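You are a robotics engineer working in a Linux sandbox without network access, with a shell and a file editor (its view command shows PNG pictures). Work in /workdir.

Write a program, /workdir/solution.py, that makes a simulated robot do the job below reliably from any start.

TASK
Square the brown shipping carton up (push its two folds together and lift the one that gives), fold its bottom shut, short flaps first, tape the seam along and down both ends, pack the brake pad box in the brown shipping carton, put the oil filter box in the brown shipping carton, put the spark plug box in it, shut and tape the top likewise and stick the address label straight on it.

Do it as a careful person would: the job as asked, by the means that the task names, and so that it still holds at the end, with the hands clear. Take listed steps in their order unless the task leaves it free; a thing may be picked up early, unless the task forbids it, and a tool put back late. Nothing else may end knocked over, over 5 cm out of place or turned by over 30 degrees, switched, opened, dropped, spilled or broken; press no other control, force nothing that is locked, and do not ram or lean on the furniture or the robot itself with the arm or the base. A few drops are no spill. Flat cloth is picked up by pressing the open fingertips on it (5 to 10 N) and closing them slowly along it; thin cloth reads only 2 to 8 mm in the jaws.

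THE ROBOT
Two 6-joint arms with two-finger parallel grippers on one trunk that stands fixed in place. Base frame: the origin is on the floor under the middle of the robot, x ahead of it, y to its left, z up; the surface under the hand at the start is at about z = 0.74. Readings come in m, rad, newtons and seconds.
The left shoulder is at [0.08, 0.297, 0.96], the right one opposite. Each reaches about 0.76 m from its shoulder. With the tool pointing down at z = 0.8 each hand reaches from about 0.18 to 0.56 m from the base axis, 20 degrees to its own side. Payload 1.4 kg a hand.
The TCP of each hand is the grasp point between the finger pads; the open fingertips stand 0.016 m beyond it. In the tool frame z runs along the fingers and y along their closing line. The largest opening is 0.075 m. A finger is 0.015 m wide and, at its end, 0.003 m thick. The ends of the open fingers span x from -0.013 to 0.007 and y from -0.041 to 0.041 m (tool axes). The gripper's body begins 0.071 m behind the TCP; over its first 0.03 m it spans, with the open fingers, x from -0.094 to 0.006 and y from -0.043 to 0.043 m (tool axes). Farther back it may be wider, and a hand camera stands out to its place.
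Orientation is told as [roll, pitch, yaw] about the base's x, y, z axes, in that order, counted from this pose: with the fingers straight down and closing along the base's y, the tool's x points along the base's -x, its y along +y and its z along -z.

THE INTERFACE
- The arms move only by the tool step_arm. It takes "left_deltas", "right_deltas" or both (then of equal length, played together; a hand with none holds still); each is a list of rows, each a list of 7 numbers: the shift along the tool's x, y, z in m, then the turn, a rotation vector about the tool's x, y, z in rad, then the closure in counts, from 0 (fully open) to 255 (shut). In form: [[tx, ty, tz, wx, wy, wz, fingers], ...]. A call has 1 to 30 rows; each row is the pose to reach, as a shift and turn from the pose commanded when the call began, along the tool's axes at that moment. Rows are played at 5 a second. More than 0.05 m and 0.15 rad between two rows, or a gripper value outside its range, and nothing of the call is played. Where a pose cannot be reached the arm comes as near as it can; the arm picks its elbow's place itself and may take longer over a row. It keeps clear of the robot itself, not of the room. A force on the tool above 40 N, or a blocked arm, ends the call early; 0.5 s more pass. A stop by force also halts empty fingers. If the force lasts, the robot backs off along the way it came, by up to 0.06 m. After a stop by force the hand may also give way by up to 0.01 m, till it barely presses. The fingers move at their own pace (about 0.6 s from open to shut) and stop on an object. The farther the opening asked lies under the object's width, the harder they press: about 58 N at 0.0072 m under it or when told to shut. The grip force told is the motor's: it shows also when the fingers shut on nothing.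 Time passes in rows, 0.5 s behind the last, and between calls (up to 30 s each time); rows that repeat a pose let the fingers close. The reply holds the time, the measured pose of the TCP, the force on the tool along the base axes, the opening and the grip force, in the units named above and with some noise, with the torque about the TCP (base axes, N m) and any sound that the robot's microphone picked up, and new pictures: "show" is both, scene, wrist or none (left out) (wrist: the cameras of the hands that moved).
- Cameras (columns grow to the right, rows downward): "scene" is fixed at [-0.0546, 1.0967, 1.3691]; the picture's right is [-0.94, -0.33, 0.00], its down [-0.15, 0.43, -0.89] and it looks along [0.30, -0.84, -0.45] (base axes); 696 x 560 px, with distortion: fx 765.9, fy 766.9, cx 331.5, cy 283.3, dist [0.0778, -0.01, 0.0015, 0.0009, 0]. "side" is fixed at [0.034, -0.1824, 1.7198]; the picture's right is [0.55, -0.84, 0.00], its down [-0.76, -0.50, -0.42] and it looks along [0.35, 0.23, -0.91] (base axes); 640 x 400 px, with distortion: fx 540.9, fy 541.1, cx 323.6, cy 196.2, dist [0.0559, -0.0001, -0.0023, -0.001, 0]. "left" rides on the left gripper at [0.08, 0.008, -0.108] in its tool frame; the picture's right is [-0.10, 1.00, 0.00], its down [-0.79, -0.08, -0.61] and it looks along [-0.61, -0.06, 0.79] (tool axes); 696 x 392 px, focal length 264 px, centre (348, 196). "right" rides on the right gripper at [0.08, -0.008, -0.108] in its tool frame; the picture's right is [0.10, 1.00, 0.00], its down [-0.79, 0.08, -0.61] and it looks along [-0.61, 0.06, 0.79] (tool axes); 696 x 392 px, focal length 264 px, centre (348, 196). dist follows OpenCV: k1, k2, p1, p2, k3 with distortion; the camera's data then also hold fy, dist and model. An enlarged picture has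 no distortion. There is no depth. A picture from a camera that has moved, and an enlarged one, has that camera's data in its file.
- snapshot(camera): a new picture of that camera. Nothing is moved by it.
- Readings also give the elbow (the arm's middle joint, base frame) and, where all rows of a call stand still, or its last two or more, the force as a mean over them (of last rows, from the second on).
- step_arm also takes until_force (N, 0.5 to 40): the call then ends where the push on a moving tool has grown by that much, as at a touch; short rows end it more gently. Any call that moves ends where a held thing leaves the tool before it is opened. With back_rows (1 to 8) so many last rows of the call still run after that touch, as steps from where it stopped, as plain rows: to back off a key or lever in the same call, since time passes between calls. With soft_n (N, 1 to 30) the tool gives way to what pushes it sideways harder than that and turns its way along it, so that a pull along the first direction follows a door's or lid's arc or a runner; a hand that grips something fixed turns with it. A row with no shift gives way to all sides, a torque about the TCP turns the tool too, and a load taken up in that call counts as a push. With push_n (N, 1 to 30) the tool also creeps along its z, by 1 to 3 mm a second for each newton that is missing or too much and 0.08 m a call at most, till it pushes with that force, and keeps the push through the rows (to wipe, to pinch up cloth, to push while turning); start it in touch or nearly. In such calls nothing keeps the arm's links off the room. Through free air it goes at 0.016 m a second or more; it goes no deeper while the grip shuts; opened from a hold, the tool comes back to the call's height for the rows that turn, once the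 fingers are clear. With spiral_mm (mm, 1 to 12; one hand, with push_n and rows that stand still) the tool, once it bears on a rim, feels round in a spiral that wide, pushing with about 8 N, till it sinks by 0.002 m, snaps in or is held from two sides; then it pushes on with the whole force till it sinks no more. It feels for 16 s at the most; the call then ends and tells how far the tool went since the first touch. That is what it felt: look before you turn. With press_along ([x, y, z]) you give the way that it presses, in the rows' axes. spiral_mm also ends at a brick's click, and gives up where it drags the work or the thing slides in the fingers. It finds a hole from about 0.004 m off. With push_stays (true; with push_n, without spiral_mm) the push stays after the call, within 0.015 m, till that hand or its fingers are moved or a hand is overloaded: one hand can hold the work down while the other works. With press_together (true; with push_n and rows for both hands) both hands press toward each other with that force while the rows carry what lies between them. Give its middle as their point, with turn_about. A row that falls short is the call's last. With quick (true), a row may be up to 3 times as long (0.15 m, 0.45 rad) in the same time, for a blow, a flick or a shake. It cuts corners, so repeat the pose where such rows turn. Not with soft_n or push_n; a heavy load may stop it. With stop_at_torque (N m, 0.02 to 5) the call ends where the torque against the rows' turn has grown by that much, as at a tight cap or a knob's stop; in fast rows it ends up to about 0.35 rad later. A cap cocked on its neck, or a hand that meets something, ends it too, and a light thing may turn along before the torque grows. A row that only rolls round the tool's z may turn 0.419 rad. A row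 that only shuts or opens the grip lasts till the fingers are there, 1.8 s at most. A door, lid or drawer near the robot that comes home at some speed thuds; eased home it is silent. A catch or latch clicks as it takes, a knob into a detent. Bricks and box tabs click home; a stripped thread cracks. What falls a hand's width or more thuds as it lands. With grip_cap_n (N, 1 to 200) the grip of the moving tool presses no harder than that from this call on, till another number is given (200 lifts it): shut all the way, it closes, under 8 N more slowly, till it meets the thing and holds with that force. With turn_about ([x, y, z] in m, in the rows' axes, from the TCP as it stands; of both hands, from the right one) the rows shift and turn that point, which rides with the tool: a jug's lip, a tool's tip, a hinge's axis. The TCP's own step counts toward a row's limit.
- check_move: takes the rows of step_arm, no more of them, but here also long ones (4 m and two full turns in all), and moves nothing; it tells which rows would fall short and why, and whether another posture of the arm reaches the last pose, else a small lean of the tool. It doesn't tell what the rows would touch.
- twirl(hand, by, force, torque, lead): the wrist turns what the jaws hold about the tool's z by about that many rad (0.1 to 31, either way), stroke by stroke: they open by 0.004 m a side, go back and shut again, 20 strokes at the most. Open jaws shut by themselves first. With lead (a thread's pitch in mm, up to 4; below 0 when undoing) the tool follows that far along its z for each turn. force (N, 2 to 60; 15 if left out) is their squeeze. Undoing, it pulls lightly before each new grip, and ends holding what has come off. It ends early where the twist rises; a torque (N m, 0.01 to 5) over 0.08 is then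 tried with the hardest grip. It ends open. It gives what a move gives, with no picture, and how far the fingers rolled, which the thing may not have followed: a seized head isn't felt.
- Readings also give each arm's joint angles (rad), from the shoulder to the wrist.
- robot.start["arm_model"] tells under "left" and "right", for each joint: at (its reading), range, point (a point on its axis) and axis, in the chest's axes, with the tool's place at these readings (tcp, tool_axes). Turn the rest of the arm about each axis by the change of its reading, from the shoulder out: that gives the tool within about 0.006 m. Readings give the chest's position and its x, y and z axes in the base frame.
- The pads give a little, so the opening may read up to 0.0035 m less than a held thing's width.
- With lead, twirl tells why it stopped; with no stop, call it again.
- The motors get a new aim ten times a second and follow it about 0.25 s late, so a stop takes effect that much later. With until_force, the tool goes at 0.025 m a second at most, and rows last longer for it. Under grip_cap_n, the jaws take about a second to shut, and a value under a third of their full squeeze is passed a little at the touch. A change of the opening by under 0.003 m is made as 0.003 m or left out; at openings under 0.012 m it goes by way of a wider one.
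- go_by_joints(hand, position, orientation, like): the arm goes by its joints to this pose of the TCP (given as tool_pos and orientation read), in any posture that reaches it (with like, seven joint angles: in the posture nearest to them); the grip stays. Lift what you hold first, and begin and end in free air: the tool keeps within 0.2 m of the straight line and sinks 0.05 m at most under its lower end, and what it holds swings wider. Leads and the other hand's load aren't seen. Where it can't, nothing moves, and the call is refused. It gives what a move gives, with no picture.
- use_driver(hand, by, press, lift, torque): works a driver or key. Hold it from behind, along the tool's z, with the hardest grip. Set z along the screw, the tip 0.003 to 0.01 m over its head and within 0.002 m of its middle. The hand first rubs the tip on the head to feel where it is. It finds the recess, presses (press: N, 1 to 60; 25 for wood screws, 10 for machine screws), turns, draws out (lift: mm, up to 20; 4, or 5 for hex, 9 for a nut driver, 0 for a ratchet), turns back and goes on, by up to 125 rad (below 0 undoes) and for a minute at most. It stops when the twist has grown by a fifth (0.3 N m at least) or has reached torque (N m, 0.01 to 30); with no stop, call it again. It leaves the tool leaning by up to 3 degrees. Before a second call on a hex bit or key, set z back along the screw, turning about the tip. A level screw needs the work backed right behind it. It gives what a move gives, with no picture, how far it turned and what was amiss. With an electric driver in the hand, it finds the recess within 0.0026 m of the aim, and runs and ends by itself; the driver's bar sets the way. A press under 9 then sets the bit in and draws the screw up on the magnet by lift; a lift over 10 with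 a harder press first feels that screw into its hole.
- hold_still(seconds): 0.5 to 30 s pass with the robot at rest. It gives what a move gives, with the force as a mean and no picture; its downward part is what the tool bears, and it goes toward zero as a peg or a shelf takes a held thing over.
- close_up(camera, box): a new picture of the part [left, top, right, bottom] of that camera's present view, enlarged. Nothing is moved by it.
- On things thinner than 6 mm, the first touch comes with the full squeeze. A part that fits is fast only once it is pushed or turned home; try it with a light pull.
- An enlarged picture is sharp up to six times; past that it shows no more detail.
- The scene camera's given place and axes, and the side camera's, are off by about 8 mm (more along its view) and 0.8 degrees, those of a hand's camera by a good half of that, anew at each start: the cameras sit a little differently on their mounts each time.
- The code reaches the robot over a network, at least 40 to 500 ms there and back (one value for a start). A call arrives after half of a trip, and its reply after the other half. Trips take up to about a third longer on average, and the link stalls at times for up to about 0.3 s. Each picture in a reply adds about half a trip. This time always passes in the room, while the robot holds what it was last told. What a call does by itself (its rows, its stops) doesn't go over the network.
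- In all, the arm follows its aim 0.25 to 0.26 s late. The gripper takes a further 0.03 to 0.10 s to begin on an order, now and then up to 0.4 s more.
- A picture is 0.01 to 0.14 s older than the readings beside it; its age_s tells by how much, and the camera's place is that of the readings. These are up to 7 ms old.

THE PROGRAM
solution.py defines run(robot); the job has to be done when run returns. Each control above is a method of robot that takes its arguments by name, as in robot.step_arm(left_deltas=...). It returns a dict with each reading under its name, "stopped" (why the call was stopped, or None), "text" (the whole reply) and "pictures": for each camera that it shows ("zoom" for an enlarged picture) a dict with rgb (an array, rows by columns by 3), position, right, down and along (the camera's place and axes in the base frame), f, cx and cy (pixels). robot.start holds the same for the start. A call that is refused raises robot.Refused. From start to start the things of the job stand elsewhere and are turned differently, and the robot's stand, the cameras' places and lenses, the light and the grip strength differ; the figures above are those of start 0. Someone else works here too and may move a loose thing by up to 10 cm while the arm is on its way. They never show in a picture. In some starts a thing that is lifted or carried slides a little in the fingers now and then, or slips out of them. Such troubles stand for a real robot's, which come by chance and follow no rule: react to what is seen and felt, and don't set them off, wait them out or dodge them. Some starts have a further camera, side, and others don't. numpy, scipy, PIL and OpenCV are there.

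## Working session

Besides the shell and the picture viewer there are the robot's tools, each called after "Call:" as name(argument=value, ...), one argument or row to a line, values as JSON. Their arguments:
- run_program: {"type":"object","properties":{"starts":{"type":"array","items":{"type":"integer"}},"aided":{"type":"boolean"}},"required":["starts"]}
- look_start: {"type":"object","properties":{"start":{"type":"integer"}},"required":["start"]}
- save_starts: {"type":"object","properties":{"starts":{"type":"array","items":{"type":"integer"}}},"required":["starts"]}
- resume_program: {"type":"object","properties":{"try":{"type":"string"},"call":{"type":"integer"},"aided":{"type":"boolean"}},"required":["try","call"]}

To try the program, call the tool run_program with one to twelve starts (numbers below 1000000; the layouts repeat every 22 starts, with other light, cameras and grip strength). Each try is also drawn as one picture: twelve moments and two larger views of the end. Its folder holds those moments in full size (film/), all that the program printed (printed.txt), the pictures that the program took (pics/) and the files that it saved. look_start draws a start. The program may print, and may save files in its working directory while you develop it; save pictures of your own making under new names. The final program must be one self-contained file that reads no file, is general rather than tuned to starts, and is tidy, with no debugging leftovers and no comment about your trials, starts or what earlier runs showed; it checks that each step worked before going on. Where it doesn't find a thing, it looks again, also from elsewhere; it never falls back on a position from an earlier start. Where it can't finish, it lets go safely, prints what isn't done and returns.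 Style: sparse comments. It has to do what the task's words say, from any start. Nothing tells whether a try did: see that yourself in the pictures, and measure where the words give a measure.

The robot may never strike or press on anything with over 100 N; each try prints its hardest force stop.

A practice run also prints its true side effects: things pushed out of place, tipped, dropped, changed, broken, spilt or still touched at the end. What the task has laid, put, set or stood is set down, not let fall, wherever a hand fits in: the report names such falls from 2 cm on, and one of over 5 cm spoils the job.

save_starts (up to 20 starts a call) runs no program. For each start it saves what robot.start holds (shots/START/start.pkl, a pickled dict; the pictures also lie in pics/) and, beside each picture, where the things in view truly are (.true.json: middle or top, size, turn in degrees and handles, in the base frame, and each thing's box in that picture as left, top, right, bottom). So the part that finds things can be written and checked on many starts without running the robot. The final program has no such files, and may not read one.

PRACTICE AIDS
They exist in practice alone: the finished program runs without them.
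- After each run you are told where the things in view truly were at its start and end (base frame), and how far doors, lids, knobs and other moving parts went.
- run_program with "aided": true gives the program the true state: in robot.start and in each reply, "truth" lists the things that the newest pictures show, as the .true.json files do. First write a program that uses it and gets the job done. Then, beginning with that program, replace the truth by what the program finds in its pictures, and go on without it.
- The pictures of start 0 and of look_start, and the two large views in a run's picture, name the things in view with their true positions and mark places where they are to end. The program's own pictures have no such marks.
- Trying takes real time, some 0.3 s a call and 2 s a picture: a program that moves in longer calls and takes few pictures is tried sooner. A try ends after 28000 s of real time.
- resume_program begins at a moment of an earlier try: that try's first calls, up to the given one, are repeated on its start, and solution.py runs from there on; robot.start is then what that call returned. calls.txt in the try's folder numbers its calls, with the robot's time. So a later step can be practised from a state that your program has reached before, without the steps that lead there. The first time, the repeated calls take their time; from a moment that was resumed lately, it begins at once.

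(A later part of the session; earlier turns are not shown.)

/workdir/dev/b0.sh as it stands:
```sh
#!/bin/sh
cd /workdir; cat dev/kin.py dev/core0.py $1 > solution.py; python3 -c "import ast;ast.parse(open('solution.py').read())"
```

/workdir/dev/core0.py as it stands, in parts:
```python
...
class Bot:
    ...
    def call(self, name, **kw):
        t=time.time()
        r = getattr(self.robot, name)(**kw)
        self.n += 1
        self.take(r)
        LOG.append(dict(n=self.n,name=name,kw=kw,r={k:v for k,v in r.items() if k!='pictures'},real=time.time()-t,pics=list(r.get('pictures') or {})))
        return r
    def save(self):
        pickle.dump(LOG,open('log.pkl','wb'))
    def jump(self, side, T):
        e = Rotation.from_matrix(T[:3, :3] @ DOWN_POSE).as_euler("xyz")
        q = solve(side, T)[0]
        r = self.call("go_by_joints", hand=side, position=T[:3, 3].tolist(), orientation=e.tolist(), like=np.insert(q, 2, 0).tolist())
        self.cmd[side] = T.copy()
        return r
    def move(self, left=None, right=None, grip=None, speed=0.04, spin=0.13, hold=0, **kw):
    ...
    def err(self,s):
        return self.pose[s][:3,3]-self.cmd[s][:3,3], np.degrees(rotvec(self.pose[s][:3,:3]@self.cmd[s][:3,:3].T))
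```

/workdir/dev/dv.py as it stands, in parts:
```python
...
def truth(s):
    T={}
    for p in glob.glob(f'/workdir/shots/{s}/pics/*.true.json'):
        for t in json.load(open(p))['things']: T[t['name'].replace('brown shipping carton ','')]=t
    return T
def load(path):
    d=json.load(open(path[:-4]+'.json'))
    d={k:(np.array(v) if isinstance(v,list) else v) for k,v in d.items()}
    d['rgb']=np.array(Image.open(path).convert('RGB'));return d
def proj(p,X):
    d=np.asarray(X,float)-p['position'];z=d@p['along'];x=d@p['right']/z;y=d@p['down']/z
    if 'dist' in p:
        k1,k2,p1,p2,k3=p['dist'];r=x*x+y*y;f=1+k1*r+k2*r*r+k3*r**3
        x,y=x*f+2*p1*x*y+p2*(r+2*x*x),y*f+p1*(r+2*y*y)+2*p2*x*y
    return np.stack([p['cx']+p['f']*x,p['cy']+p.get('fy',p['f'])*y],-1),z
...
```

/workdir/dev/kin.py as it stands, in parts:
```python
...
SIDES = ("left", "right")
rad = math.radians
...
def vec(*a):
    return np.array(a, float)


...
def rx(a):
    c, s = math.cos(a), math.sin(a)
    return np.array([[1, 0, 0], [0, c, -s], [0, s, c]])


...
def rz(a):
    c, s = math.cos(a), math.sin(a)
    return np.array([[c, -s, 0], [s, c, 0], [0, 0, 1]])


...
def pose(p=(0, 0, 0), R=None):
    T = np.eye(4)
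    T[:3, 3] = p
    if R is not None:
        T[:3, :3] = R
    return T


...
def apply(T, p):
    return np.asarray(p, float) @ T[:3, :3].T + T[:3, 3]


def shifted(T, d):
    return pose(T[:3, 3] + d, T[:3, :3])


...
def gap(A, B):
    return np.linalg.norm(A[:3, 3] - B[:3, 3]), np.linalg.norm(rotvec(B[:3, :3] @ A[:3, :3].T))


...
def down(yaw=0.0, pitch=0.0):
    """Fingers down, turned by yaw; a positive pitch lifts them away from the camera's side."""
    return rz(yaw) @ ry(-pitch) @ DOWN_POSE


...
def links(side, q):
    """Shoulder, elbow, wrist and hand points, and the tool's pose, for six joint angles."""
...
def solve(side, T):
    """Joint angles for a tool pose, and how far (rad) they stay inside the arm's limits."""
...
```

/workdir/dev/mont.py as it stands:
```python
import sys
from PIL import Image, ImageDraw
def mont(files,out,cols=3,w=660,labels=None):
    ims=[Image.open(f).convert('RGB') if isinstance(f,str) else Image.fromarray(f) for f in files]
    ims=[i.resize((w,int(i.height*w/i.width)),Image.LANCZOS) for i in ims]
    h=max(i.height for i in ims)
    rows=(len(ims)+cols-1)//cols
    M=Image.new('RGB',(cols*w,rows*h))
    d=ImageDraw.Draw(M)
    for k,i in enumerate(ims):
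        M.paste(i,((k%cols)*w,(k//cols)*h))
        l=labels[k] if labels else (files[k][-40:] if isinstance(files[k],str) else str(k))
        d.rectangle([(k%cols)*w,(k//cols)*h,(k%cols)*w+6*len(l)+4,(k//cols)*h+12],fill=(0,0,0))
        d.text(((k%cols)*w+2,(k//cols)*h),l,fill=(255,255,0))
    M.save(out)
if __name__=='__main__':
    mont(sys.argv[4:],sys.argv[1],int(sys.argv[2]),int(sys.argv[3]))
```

View /workdir/tmp/a.png

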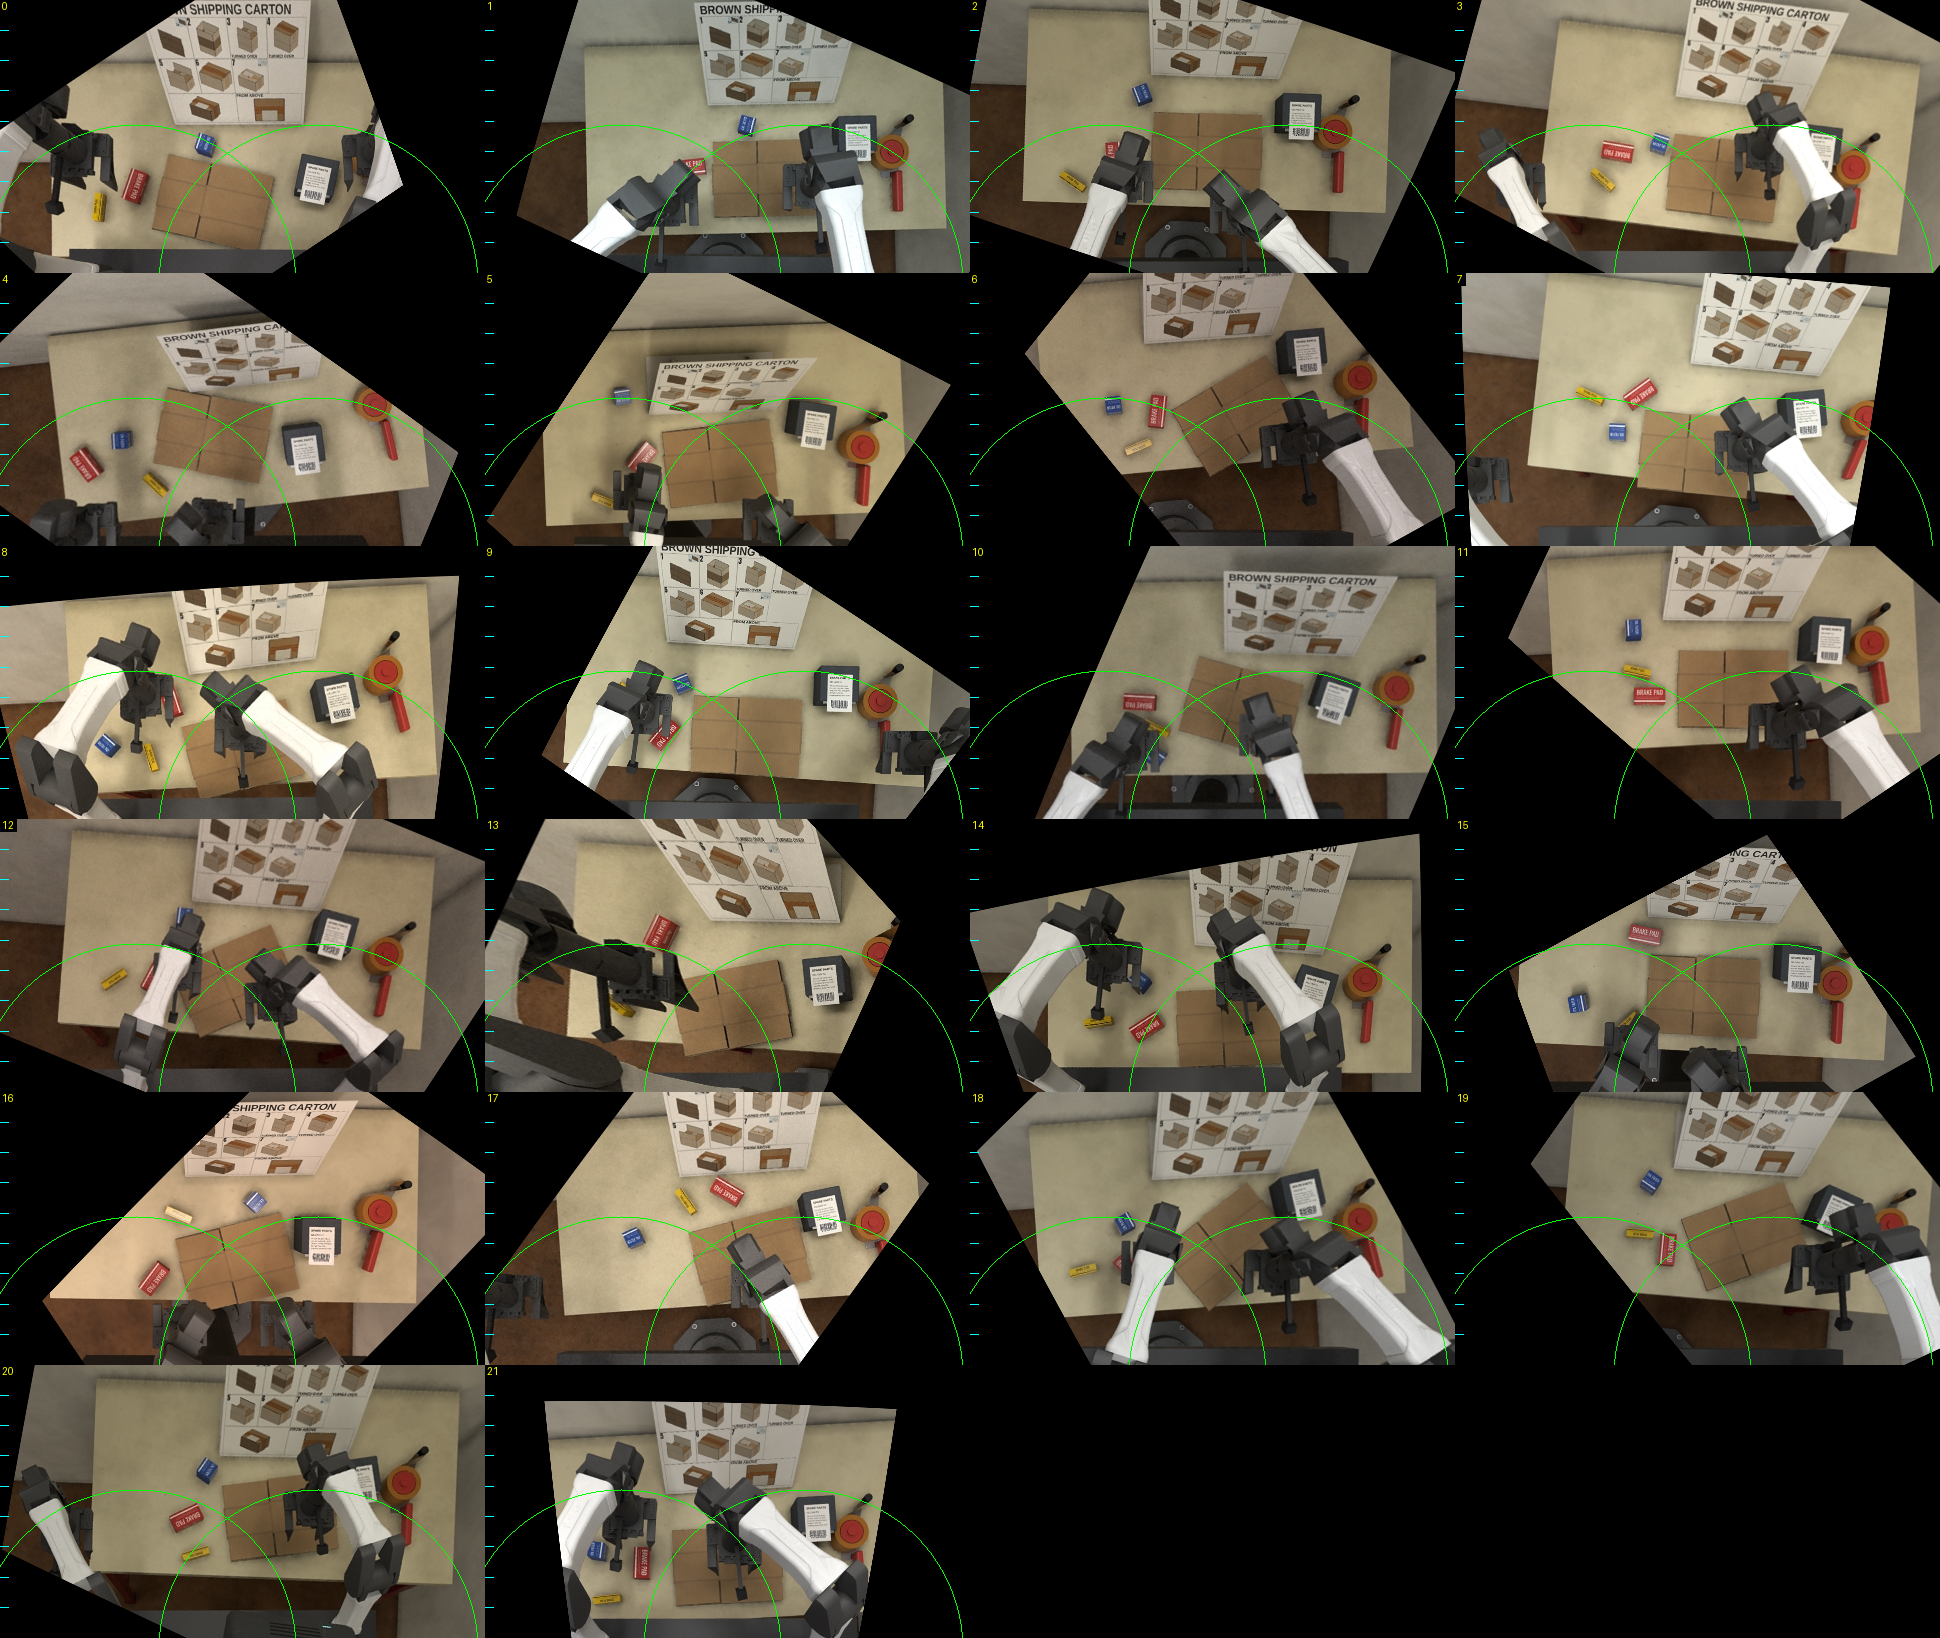

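```bash
cd /workdir
cat > dev/e2.py <<'E'
def run(robot):
    b=Bot(robot)
    def rep(tag,s):
        e,a=b.err(s)
        dq=np.degrees(b.q[s]-solve(s,b.cmd[s])[0])
        print(f"{tag} t={b.last['clock']:.1f} e={np.round(e*1000,1)} a={np.round(a,1)} dq={np.round(dq,2)} F={b.force[s]} {b.last['stopped']}")
    b.jump('left',pose((0.3,0.3,0.95),down(0,0))); rep('jump','left')
    b.jump('right',pose((0.3,-0.3,0.95),down(0,0))); rep('jump','right')
    s='right'
    T0=pose((0.33,-0.15,0.90),down(0,rad(0)))
    b.move(right=T0); rep('T0',s)
    b.call('hold_still',seconds=2); rep('hold',s)
    for ax in range(3):
        for sg in (1,-1):
            d=np.zeros(3);d[ax]=0.04*sg
            b.move(right=shifted(T0,d)); rep(f'out{ax}{sg}',s)
            b.move(right=T0); rep('back',s)
    for k in range(8):
        b.move(right=shifted(T0,vec(0,0.004*(k+1),0))); rep('step',s)
    # pictures for calibration
    rng=np.random.default_rng(1)
    for s,o in (('right','left'),('left','right')):
        sg=1 if s=='left' else -1
        b.move(**{o:pose((0.25,-sg*0.42,1.0),down(0,0))})
        n=0
        while n<12:
            T=pose((rng.uniform(0.25,0.45),rng.uniform(-0.15,0.1),rng.uniform(0.85,1.0)),rx(rng.uniform(-0.7,0.7))@down(rng.uniform(-1.2,1.2),rng.uniform(-0.5,0.3)))
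            cam=apply(T,vec(0.08,0,-0.108));look=T[:3,:3]@vec(-0.5,0,0.86)
            hit=cam+look*(0.74-cam[2])/look[2]
            if solve(s,T)[1]<0.1 or np.linalg.norm(hit[:2]-vec(0.35,-0.06))>0.1: continue
            n+=1
            b.move(**{s:T},show='wrist',hold=2); rep('pic',s)
    # stiffness on the carton
    b.move(left=pose((0.25,0.42,1.0),down(0,0)))
    s='right'
    T=pose((0.33,-0.15,0.80),down(0,0))
    b.move(right=T,grip={'right':255}); rep('above',s)
    for k in range(12):
        b.move(right=shifted(T,vec(0,0,-0.02-0.004*k))); rep(f'press z={b.pose[s][2,3]:.4f}',s)
    b.move(right=T)
    for f in (3,8):
        r=b.move(right=shifted(T,vec(0,0,-0.07)),until_force=f); print(r['stopped'],b.pose[s][:3,3],b.force[s]); print(r['text'].split('right_elbow')[1])
        b.move(right=b.cmd[s]); rep('zero',s)
        b.move(right=T); rep('up',s)
    b.save()
E
dev/b0.sh dev/e2.py
```

```text
(no output)
```

Call:
run_program(
  starts=[21],
  aided=true,
)

```text
start 21: the program ran to its end; ended at 114 s after 71 calls; force stops 0; side effects: none; picture: runs/005_start21/film.png
truly, at the start (base frame, m): brown shipping carton middle [0.347, 0.015, 0.742], turned -87.0 degrees; brake pad box middle [0.355, 0.221, 0.754], turned 178.0 degrees; brown shipping carton inside top [0.303, 0.013, 0.818], turned -87.0 degrees; oil filter box middle [0.392, 0.363, 0.761], turned -8.0 degrees; spark plug box middle [0.237, 0.334, 0.752], turned 96.0 degrees; address label middle [0.463, -0.334, 0.815], turned -87.0 degrees; brown shipping carton back bottom flap middle [0.267, -0.139, 0.751], turned to 0.0 degrees (shut 90.0, open 0.0); brown shipping carton front bottom flap middle [0.259, 0.01, 0.742], turned to 0.0 degrees (shut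 90.0, open 0.0); brown shipping carton left bottom flap middle [0.261, 0.04, 0.748], turned to 0.0 degrees (shut 90.0, open 0.0); brown shipping carton left wall middle [0.346, 0.045, 0.748], turned to 2.0 degrees (shut 90.0, open 0.0); brown shipping carton back wall middle [0.356, -0.134, 0.751], turned to 178.0 degrees (shut 90.0, open 0.0); brown shipping carton left top flap middle [0.43, 0.05, 0.748], turned to 0.0 degrees (shut 90.0, open 0.0); brown shipping carton front top flap middle [0.436, 0.02, 0.742], turned to 0.0 degrees (shut 90.0, open 0.0); brown shipping carton back top flap middle [0.445, -0.129, 0.751], turned to 0.0 degrees (shut 90.0, open 0.0); label feeder middle [0.489, -0.332, 0.777], turned -87.0 degrees; leaflet middle [0.696, -0.06, 0.873], turned -87.0 degrees
truly, at the end (base frame, m): brake pad box middle [0.355, 0.221, 0.754], turned 178.0 degrees; brown shipping carton inside top [0.303, 0.013, 0.818], turned -87.0 degrees; oil filter box middle [0.392, 0.363, 0.761], turned -8.0 degrees; spark plug box middle [0.237, 0.334, 0.752], turned 96.0 degrees; address label middle [0.463, -0.334, 0.815], turned -87.0 degrees; brown shipping carton back wall middle [0.355, -0.135, 0.751], turned to 178.0 degrees (shut 90.0, open 0.0); brown shipping carton back bottom flap middle [0.266, -0.139, 0.751], turned to 0.0 degrees (shut 90.0, open 0.0); brown shipping carton back top flap middle [0.444, -0.131, 0.751], turned to 0.0 degrees (shut 90.0, open 0.0); brown shipping carton front bottom flap middle [0.259, 0.01, 0.742], turned to 0.0 degrees (shut 90.0, open 0.0); brown shipping carton left wall middle [0.346, 0.045, 0.748], turned to 2.0 degrees (shut 90.0, open 0.0); brown shipping carton front top flap middle [0.437, 0.019, 0.742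], turned to -0.0 degrees (shut 90.0, open 0.0); brown shipping carton left bottom flap middle [0.262, 0.041, 0.748], turned to 0.0 degrees (shut 90.0, open 0.0); brown shipping carton left top flap middle [0.431, 0.049, 0.748], turned to 0.0 degrees (shut 90.0, open 0.0); label feeder middle [0.489, -0.332, 0.777], turned -87.0 degrees; red tape gun middle [0.408, -0.462, 0.769], turned 3.0 degrees; leaflet middle [0.696, -0.06, 0.873], turned -87.0 degrees
truly, parts that move: brown shipping carton back bottom flap turns from 90 (shut) to 0 (open) degrees: 0 at the start, 0 to 0 on the way, 0 at the end; brown shipping carton front bottom flap turns from 90 (shut) to 0 (open) degrees: 0 at the start, 0 to 0 on the way, 0 at the end; brown shipping carton left bottom flap turns from 90 (shut) to 0 (open) degrees: 0 at the start, 0 to 0 on the way, 0 at the end; brown shipping carton left wall turns from 90 (shut) to 0 (open) degrees: 2 at the start, 2 to 2 on the way, 2 at the end; brown shipping carton back wall turns from 90 (shut) to 0 (open) degrees: 178 at the start, 178 to 178 on the way, 178 at the end; brown shipping carton left top flap turns from 90 (shut) to 0 (open) degrees: 0 at the start, 0 to 0 on the way, 0 at the end; brown shipping carton front top flap turns from 90 (shut) to 0 (open) degrees: 0 at the start, 0 to 0 on the way, -0 at the end; brown shipping carton back top flap turns from 90 (shut) to 0 (open) degrees: 0 at the start, 0 to 0 on the way, 0 at the end
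7  0.66 -0.62 -0.55] F=[ 0.6 -0.7  1.7] None
press z=0.7671 t=98.8 e=[4.6 3.1 7.1] a=[ 0.9 -0.7  0.4] dq=[-0.04 -0.94 -0.58  0.57 -0.5  -0.55] F=[ 0.  -0.9  2.7] None
press z=0.7656 t=99.7 e=[4.4 3.5 9.6] a=[ 0.9 -0.7  0.5] dq=[-0.04 -1.4  -0.71  0.98 -0.5  -0.44] F=[ 0.2 -0.8  5.2] None
press z=0.7652 t=100.5 e=[ 4.5  3.6 13.2] a=[ 0.9 -0.7  0.5] dq=[ 0.08 -1.92 -0.83  1.74 -0.5  -0.44] F=[-2.4 -1.5  8.1] None
press z=0.7649 t=101.4 e=[ 4.7  3.3 16.9] a=[ 0.9 -0.7  0.4] dq=[-0.04 -2.56 -0.94  2.43 -0.5  -0.44] F=[-0.6 -0.6  9.7] None
press z=0.7642 t=102.3 e=[ 4.4  3.9 20.2] a=[ 0.9 -0.7  0.5] dq=[ 0.08 -3.09 -1.03  3.06 -0.5  -0.44] F=[ 0.  -0.6 12.9] None
press z=0.7639 t=103.2 e=[ 4.6  3.4 23.9] a=[ 0.9 -0.7  0.4] dq=[-0.04 -3.64 -1.11  3.8  -0.5  -0.44] F=[-0.6 -0.9 13.7] None
press z=0.7637 t=104.0 e=[ 4.7  3.2 27.7] a=[ 0.9 -0.7  0.4] dq=[-0.04 -4.31 -1.17  4.41 -0.5  -0.44] F=[-1.5 -1.1 18.1] None
stopped in row 1 (right hand): the force on the tool changed by as much as was asked; the commanded pose now lies on the row's line, as far along as the tool got [ 0.3298 -0.1497  0.7887] [-0.3  0.3 -1.6]
: [0.1991, -0.2341, 1.1879]
right joints allow a turn about the tool's z of: [1.571, -2.618]
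chest position: [-0.0001, 0.0001, 0.96]
chest axes: [[1.0, 0.0, 0.0], [0.0, 1.0, 0.0], [0.0, 0.0, 1.0]]
stopped in row 1 (right hand): the force on the tool changed by as much as was asked; the commanded pose now lies on the row's line, as far along as the tool got
zero t=107.7 e=[-0.1 -0.3  0. ] a=[-0.   0.1 -0. ] dq=[-0.05  0.08 -0.06  0.05 -0.07 -0.05] F=[-0.1  0.7 -0.6] None
up t=108.7 e=[-3.4 -2.5 -4.6] a=[-0.2  0.9  0. ] dq=[-0.21  0.69  0.38 -0.13 -0.22 -0.21] F=[ 1.5  0.5 -2.9] None
stopped in row 2 (right hand): the force on the tool changed by as much as was asked; the commanded pose now lies on the row's line, as far along as the tool got [ 0.3353 -0.1473  0.7665] [0.3 0.2 2.4]
: [0.2101, -0.2282, 1.18]
right joints allow a turn about the tool's z of: [1.571, -2.618]
chest position: [-0.0001, 0.0001, 0.96]
chest axes: [[1.0, 0.0, 0.0001], [0.0, 1.0, 0.0], [-0.0001, 0.0, 1.0]]
stopped in row 2 (right hand): the force on the tool changed by as much as was asked; the commanded pose now lies on the row's line, as far along as the tool got
zero t=112.8 e=[-0.1  0.   0. ] a=[0. 0. 0.] dq=[-0.01  0.    0.02 -0.01 -0.04  0.05] F=[0.5 0.4 3.6] None
up t=113.6 e=[-0.9 -0.8 -8.7] a=[ 0.3 -0.1  0.1] dq=[-0.15  0.81  1.18 -2.19 -0.22 -0.21] F=[-0.1 -0.4 -0.9] None
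```

```bash
cd /workdir; head -58 runs/005_start21/printed.txt; python3 -c "
import pickle
L=pickle.load(open('runs/005_start21/log.pkl','rb'));print(sum(l['real'] for l in L))"; ls runs/005_start21/pics | head -20
```

```text
jump t=1.0 e=[-0.9 -1.   1.1] a=[0.4 0.7 2.1] dq=[ 0.17  0.46 -0.6   0.85  0.53  2.18] F=[3.5 0.2 1.7] None
jump t=2.4 e=[-2.1  0.8 -0.5] a=[-0.4  1.4 -2.2] dq=[ 0.11  0.86 -0.55  1.03  0.41  2.29] F=[4.4 0.2 1.3] None
T0 t=4.1 e=[-3.7 -4.8  1.6] a=[-0.2  0.3  1.3] dq=[-0.21 -0.79  0.74  0.37  0.13 -1.64] F=[-5.3 -1.2 -1.3] None
hold t=6.8 e=[-3.3 -3.3  1.8] a=[-0.2  0.2  0.5] dq=[-0.15 -0.79  0.68  0.37  0.13 -0.61] F=[-4.3 -3.1 -1.7] None
out01 t=7.7 e=[5.3 2.  3.5] a=[ 0.7 -1.8 -0.6] dq=[-0.05 -0.87  0.16 -1.27  0.13  0.53] F=[-5.2 -1.6  0. ] None
back t=8.6 e=[ 0.  -3.6 -2.8] a=[-0.9  1.8  0.6] dq=[-0.44  1.73 -1.33  1.63  0.13 -1.01] F=[3.2 1.2 0.3] None
out0-1 t=9.4 e=[ 3.9 -0.2  3. ] a=[-0.4  0.7  0.9] dq=[-0.22  1.28 -2.25  1.74  0.01 -1.08] F=[3.6 0.9 0.4] None
back t=10.3 e=[2.1 0.5 4. ] a=[ 0.3 -0.9 -0.7] dq=[-0.15 -0.68 -0.12 -0.03  0.13  0.59] F=[-3.5 -2.  -1.1] None
out11 t=11.2 e=[-0.8 -3.1  3.2] a=[ 0.5 -0.9  1.3] dq=[-0.18 -1.47  1.19 -0.78  0.01 -1.5 ] F=[-5.7 -2.2 -0.8] None
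back t=12.0 e=[-0.7 -1.5 -4.9] a=[-0.7  1.3 -1.2] dq=[-0.21  1.33 -0.35  0.54  0.13  0.99] F=[4.9 2.5 0.2] None
out1-1 t=12.9 e=[-1.5 -1.4 -1.1] a=[-0.4  0.9 -1.3] dq=[-0.28  0.55 -0.27  0.65  0.13  1.09] F=[4.6 0.9 1.2] None
back t=13.8 e=[-4.  -4.2  3.1] a=[ 0.4 -0.7  1.4] dq=[-0.15 -1.88  1.77 -0.55  0.01 -1.53] F=[-4.5 -1.1  0.2] None
out21 t=14.6 e=[ 2.2 -0.7 -5.6] a=[ 0.3 -0.8  0.5] dq=[-0.21 -0.23  1.37 -2.03  0.01 -0.73] F=[ 0.5  0.1 -2. ] None
back t=15.5 e=[-4.9 -2.9  9.8] a=[-0.1  0.2  0.5] dq=[-0.04 -1.42 -0.35  2.03  0.01 -0.55] F=[-0.4  0.2  0.9] None
out2-1 t=16.4 e=[-4.  -2.5  5.6] a=[-0.4  0.8  0.5] dq=[-0.04 -0.59 -0.37  1.84  0.01 -0.55] F=[-0.2 -0.3  0.1] None
back t=17.2 e=[  0.6  -0.5 -11.4] a=[0.  0.  0.5] dq=[-0.04  0.93  1.42 -2.33  0.01 -0.55] F=[ 1.4  0.  -1.4] None
step t=18.1 e=[-2.6 -4.2 -7.4] a=[-0.4  0.7  0.3] dq=[-0.4   0.33  1.46 -0.97  0.01 -0.63] F=[ 0.  -1.2 -1.5] None
step t=19.0 e=[-2.8 -4.3 -5.6] a=[-0.3  0.5  0.3] dq=[-0.41 -0.04  1.56 -0.93  0.01 -0.7 ] F=[-1.8 -1.1 -2.4] None
step t=19.9 e=[-0.4 -1.9 -1.7] a=[ 0.1 -0.3  0.4] dq=[-0.19 -0.42  0.88 -0.78  0.01 -0.59] F=[-3.5 -3.1 -1.3] None
step t=20.7 e=[-1.6 -2.9 -0.8] a=[ 0.1 -0.3  0.3] dq=[-0.25 -0.81  1.13 -0.7   0.01 -0.59] F=[-3.6 -2.7 -1.2] None
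step t=21.6 e=[-1.2 -3.6  0.7] a=[ 0.3 -0.5  0.2] dq=[-0.36 -1.09  1.28 -0.74  0.01 -0.53] F=[-5.  -2.6 -0.5] None
step t=22.5 e=[-0.5 -2.7  2.9] a=[ 0.4 -0.8  0.3] dq=[-0.29 -1.38  1.09 -0.61  0.01 -0.57] F=[-5.4 -3.8 -1.5] None
step t=23.3 e=[-2.4 -2.3  2.9] a=[ 0.4 -0.7  0.4] dq=[-0.16 -1.51  1.38 -0.66  0.01 -0.44] F=[-5.1 -3.7 -1.6] None
step t=24.2 e=[-0.6 -1.7  2.2] a=[ 0.4 -0.7  0.3] dq=[-0.19 -1.12  1.   -0.65  0.01 -0.42] F=[-4.  -3.6 -1. ] None
pic t=28.2 e=[-0.8 -4.   3.3] a=[ 0.1 -1.2  0.5] dq=[ 0.01 -1.68  1.81 -0.94  0.79 -0.51] F=[-4.6 -5.6 -0.6] None
pic t=32.1 e=[ 2.3  2.5 -5.1] a=[-0.8  0.1 -0.5] dq=[ 0.44  1.2  -0.39 -0.52  0.51  0.98] F=[3.6 1.6 1.2] None
pic t=35.7 e=[-0.6 -3.3  6.2] a=[-0.5 -0.5  0.7] dq=[-0.03 -0.86 -0.11  1.    0.83 -0.67] F=[-6.5 -2.8  0.6] None
pic t=38.0 e=[ 0.3 -0.1 -4. ] a=[ 0.1  1.3 -0.2] dq=[-0.56  1.23 -0.45  0.13 -0.93  0.04] F=[ 3.5  2.2 -1. ] None
pic t=40.2 e=[1.2 0.5 4.1] a=[ 1.1 -0.2  0.2] dq=[-0.27 -0.95  0.73 -0.74 -0.61 -0.55] F=[-5.9 -5.7  0.3] None
pic t=43.0 e=[ 0.2  2.6 -3.8] a=[ 0.3  0.8 -0.7] dq=[-0.23  1.07 -0.51 -0.1  -0.84  0.41] F=[4.4 4.6 0.2] None
pic t=45.5 e=[-1.9  1.8 -2.4] a=[-0.5  1.2  0.7] dq=[ 0.26  1.2  -0.79  0.71 -0.67 -0.38] F=[2.4 3.5 1. ] None
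pic t=47.9 e=[-0.  -2.6 -1.6] a=[-0.3 -1.   0.7] dq=[ 0.01 -0.42  0.69 -0.62  0.93 -0.67] F=[-4.6 -1.4  0. ] None
pic t=50.0 e=[-1.9  0.3  6.4] a=[ 1.3 -0.6  0.4] dq=[-0.01 -1.52  1.17 -0.71 -0.62 -0.38] F=[-5.5 -4.6 -0.5] None
pic t=52.9 e=[ 0.5 -0.5 -9.4] a=[-0.5  1.4 -1. ] dq=[-0.39  1.34  0.28 -0.35 -0.63  0.59] F=[ 0.1 -0.4 -1.9] None
pic t=54.5 e=[ 3.7  0.9 -4.6] a=[-1.1  0.5 -0.5] dq=[ 0.05  1.95 -1.34  0.53  0.64  0.62] F=[5.1 3.2 0.9] None
pic t=56.5 e=[ 3.  -1.8 -0.2] a=[-0.4 -1.1 -0.5] dq=[-0.27 -0.5   0.46 -0.66  0.9   0.6 ] F=[-5.3 -3.6 -1.3] None
pic t=63.3 e=[-1.3  0.2  2.4] a=[-1.   0.2 -0.6] dq=[ 0.01 -1.11  1.49 -1.11 -0.71 -0.62] F=[-3.2  8.7 -0.8] None
pic t=65.8 e=[  0.6   0.9 -10.6] a=[ 1.4  0.5 -0.4] dq=[ 0.1   1.6  -0.45  0.34  0.56 -0.47] F=[ 7.4 -5.2  2. ] None
pic t=67.6 e=[ 2.  -3.  -5.6] a=[0.  0.7 0.6] dq=[-0.07  1.35 -0.6  -0.27 -0.44  0.54] F=[ 6.  -5.7  0.3] None
pic t=69.2 e=[ 2.4 -3.   2.1] a=[-0.9 -0.  -0.3] dq=[-0.19  0.28 -0.78 -0.09 -0.5  -0.51] F=[ 1.7 -2.2  0.9] None
pic t=71.3 e=[-4.6  6.6 -5.5] a=[ 1.4  0.4 -0.7] dq=[ 0.03 -0.36  1.42  0.58  0.66 -0.85] F=[-3.4  3.3 -1.7] None
pic t=73.3 e=[-3.6  1.7 -6.4] a=[ 1.   1.2 -0.6] dq=[ 0.03  1.02 -0.35  0.99 -0.3  -0.5 ] F=[ 3.  -2.7 -1.6] None
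pic t=76.2 e=[ 4.9 -4.5 -3. ] a=[ 0.5 -0.2  0.6] dq=[ 0.57  1.33 -0.9  -0.63  0.87  1.02] F=[ 3.8 -2.5 -0.5] None
pic t=78.6 e=[-0.6  0.9  3.6] a=[ 0.6 -0.8  0.5] dq=[ 0.21 -1.18  0.8  -0.51  0.87  0.88] F=[-8.1  2.4 -1.4] None
pic t=80.8 e=[ 6.  -1.9  4.8] a=[-1.5 -2.1 -0.8] dq=[-0.11 -0.8  -0.64 -0.68  0.31 -1.03] F=[-1.9  1.3  1. ] None
pic t=84.3 e=[-1.4  1.5 -5.3] a=[ 0.4  1.2 -0.5] dq=[-0.3   1.2  -0.66  0.88 -0.48 -0.67] F=[ 5.  -1.9 -0.7] None
pic t=85.8 e=[-2.4 -0.2  4.1] a=[-0.8 -0.7 -0.4] dq=[ 0.04 -1.19  1.14 -0.87 -0.37 -0.29] F=[-4.1  2.8 -0.1] None
pic t=87.6 e=[-1.3  0.2  4.9] a=[ 0.  -1.2  0.7] dq=[ 0.36 -1.9   1.9  -1.33  0.84  1.  ] F=[-6.1  2.7  0.3] None
above t=93.6 e=[-4.1 -2.   4. ] a=[0.3 0.9 1.2] dq=[-0.15 -0.68  0.09  1.19 -0.62 -1.41] F=[-4.1 -2.2 -0.2] None
press z=0.7878 t=94.5 e=[2.3 2.3 7.8] a=[ 0.7 -0.1  0.5] dq=[-0.04 -0.87 -0.9   1.45 -0.62 -0.55] F=[0.1 0.3 1.6] None
press z=0.7839 t=95.3 e=[3.7 2.7 7.9] a=[ 0.9 -0.6  0.5] dq=[-0.04 -1.05 -0.7   0.74 -0.62 -0.55] F=[0.5 0.3 2.3] None
press z=0.7798 t=96.2 e=[4.7 3.3 7.8] a=[ 0.9 -0.6  0.4] dq=[-0.04 -0.89 -0.84  0.84 -0.62 -0.55] F=[-0.3  0.4  2. ] None
press z=0.7761 t=97.1 e=[3.8 3.2 8.1] a=[ 0.9 -0.6  0.4] dq=[-0.04 -1.09 -0.67  0.92 -0.62 -0.55] F=[ 0.2 -0.5  2. ] None
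press z=0.7712 t=97.9 e=[4.4 3.  7.2] a=[ 0.9 -0.6  0.4] dq=[-0.15 -0.95 -0.77  0.66 -0.62 -0.55] F=[ 0.6 -0.7  1.7] None
press z=0.7671 t=98.8 e=[4.6 3.1 7.1] a=[ 0.9 -0.7  0.4] dq=[-0.04 -0.94 -0.58  0.57 -0.5  -0.55] F=[ 0.  -0.9  2.7] None
press z=0.7656 t=99.7 e=[4.4 3.5 9.6] a=[ 0.9 -0.7  0.5] dq=[-0.04 -1.4  -0.71  0.98 -0.5  -0.44] F=[ 0.2 -0.8  5.2] None
press z=0.7652 t=100.5 e=[ 4.5  3.6 13.2] a=[ 0.9 -0.7  0.5] dq=[ 0.08 -1.92 -0.83  1.74 -0.5  -0.44] F=[-2.4 -1.5  8.1] None
press z=0.7649 t=101.4 e=[ 4.7  3.3 16.9] a=[ 0.9 -0.7  0.4] dq=[-0.04 -2.56 -0.94  2.43 -0.5  -0.44] F=[-0.6 -0.6  9.7] None
127.65014457702637
000_left.json
000_left.png
000_right.json
000_right.png
000_scene.json
000_scene.png
000_side.json
000_side.png
030_right.json
030_right.png
032_right.json
032_right.png
033_right.json
033_right.png
035_right.json
035_right.png
036_right.json
036_right.png
037_right.json
037_right.png
```

```bash
cd /workdir; cat > dev/g2.py <<'E'
from dv import *
T=truth(21);c=vec(*T['brown shipping carton']['centre']);d=vec(*T['back wall']['pivot'])-c;yaw=math.atan2(d[1],d[0])+math.pi/2
C=pose((c[0],c[1],0.74),rz(yaw))
fs=sorted(f for f in glob.glob('runs/005_start21/pics/*.png') if '000_' not in f)
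ims=[]
for f in fs[::2]:
    p=load(f);im=p['rgb'].copy()
    P=apply(C,[[.127,.105,.01],[-.127,.105,.01],[-.127,-.255,.012],[.127,-.255,.012]])
    uv,z=proj(p,P)
    cv2.polylines(im,[np.round(uv).astype(np.int32)],True,(0,255,0));ims.append(im)
mont(ims,'tmp/a.png',3,640)
E
python3 dev/g2.py
```

```text
(no output)
```

View /workdir/tmp/a.png

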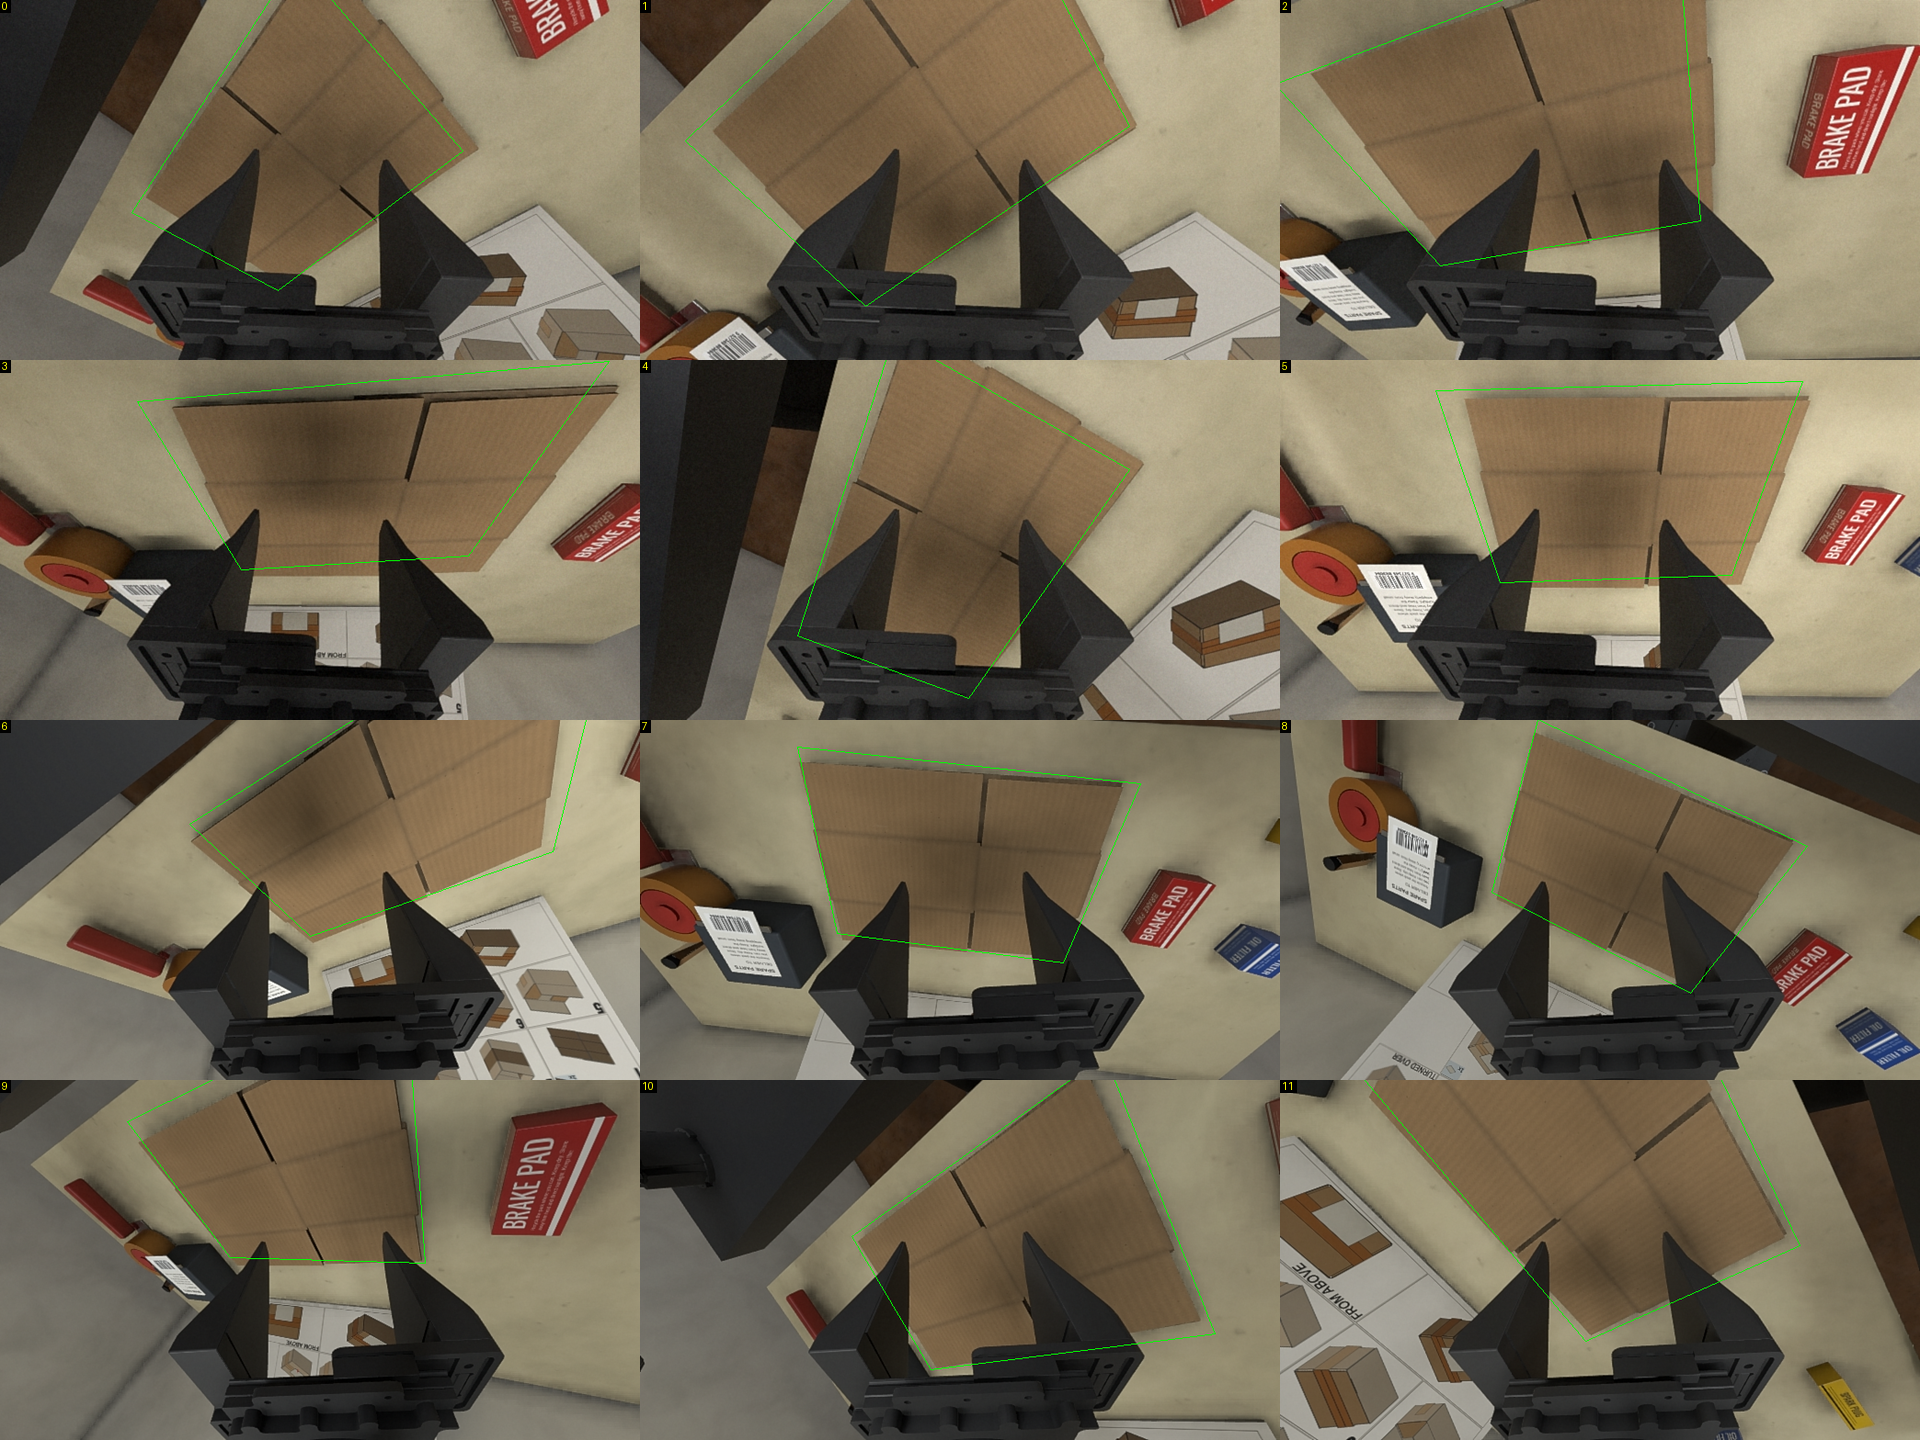

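```bash
cd /workdir
cat >> dev/core0.py <<'E'
    def reach(self, left=None, right=None, tol=0.003, tries=3, **kw):
        goal = {s: T for s, T in zip(SIDES, (left, right)) if T is not None}
        band = np.radians([.2, 1.2, .9, .7, .6, .6])
        aim = {}
        for s, T in goal.items():
            q = solve(s, T)[0]
            aim[s] = links(s, q + band * np.tanh((q - self.q[s]) / 0.01))[-1]
        self.move(**aim, hold=1, **kw)
        for _ in range(tries):
            aim = {}
            for s, T in goal.items():
                if gap(T, self.pose[s])[0] > tol:
                    q = solve(s, T)[0]
                    aim[s] = links(s, q + band * np.tanh((q - self.q[s]) / 0.003))[-1]
            if not aim: break
            self.move(**aim, hold=1)
    def state(self, tag='', cams=('scene','side')):
        tr={}
        for c in cams:
            self.call('snapshot',camera=c); tr.update(self.truth)
        self.truth=tr
        out=' '.join(f"{''.join(w[0] for w in n.split()[:2])}={t['now']:.0f}" for n,t in sorted(tr.items()) if 'now' in t)
        c=tr.get('brown shipping carton',{})
        print(f"#{self.n} t={self.last.get('clock',0)} {tag}: {out} c={c.get('centre')} yaw={c.get('yaw')} tilt={c.get('tilt')} FL={self.force['left']} FR={self.force['right']}")
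    def carton(self):
        T=self.truth
        c=vec(*T['brown shipping carton']['centre'])
        return pose((c[0],c[1],0.74),rz(rad(T['brown shipping carton']['yaw']+90)))
def tip(p,R,at=(0,0,0.016)):
    return pose(vec(*p)-R@vec(*at),R)
E
cat > dev/e3.py <<'E'
def run(robot):
    b=Bot(robot)
    C=b.carton()
    b.jump('left',pose((0.3,0.3,0.95),down(0,0)))
    b.jump('right',pose((0.3,-0.3,0.95),down(0,0)))
    RL=rx(rad(-48))@down(); RR=rx(rad(48))@down()
    L=C@tip((0,0.117,0.003),RL); R=C@tip((0,-0.268,0.003),RR)
    b.reach(left=shifted(L,vec(0,0,0.04)),right=shifted(R,vec(0,0,0.04)),grip={'left':255,'right':255})
    b.reach(left=L,right=R)
    print(b.pose['left'][:3,3]-L[:3,3],b.pose['right'][:3,3]-R[:3,3])
    b.state('down')
    L=C@tip((0,0.095,0.0),RL)
    b.move(left=L,right=C@tip((0,-0.24,0.0),RR),speed=0.01)
    b.state('push')
    def arc(a): 
        r=0.145
        return C@tip((0,-0.105-r*math.cos(rad(a))+0.01,0.002+r*math.sin(rad(a))-0.008*min(1,a/20)),RR)
    for a0,a1 in ((0,10),(10,25),(25,50),(50,90)):
        b.move(right=[arc(a) for a in np.linspace(a0,a1,6)[1:]],speed=0.01)
        b.state(f'arc{a1}')
    for top in (90,105,120,135):
        b.move(right=[arc(a) for a in np.linspace(90,top,4)],speed=0.01)
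        b.state(f'over{top}',cams=('scene',))
        b.move(right=[arc(a) for a in np.linspace(top,top-50,4)],speed=0.02)
        b.state(f'back',cams=('scene',))
    b.call('hold_still',seconds=10)
    b.state('later')
    b.save()
E
dev/b0.sh dev/e3.py
```

```text
(no output)
```

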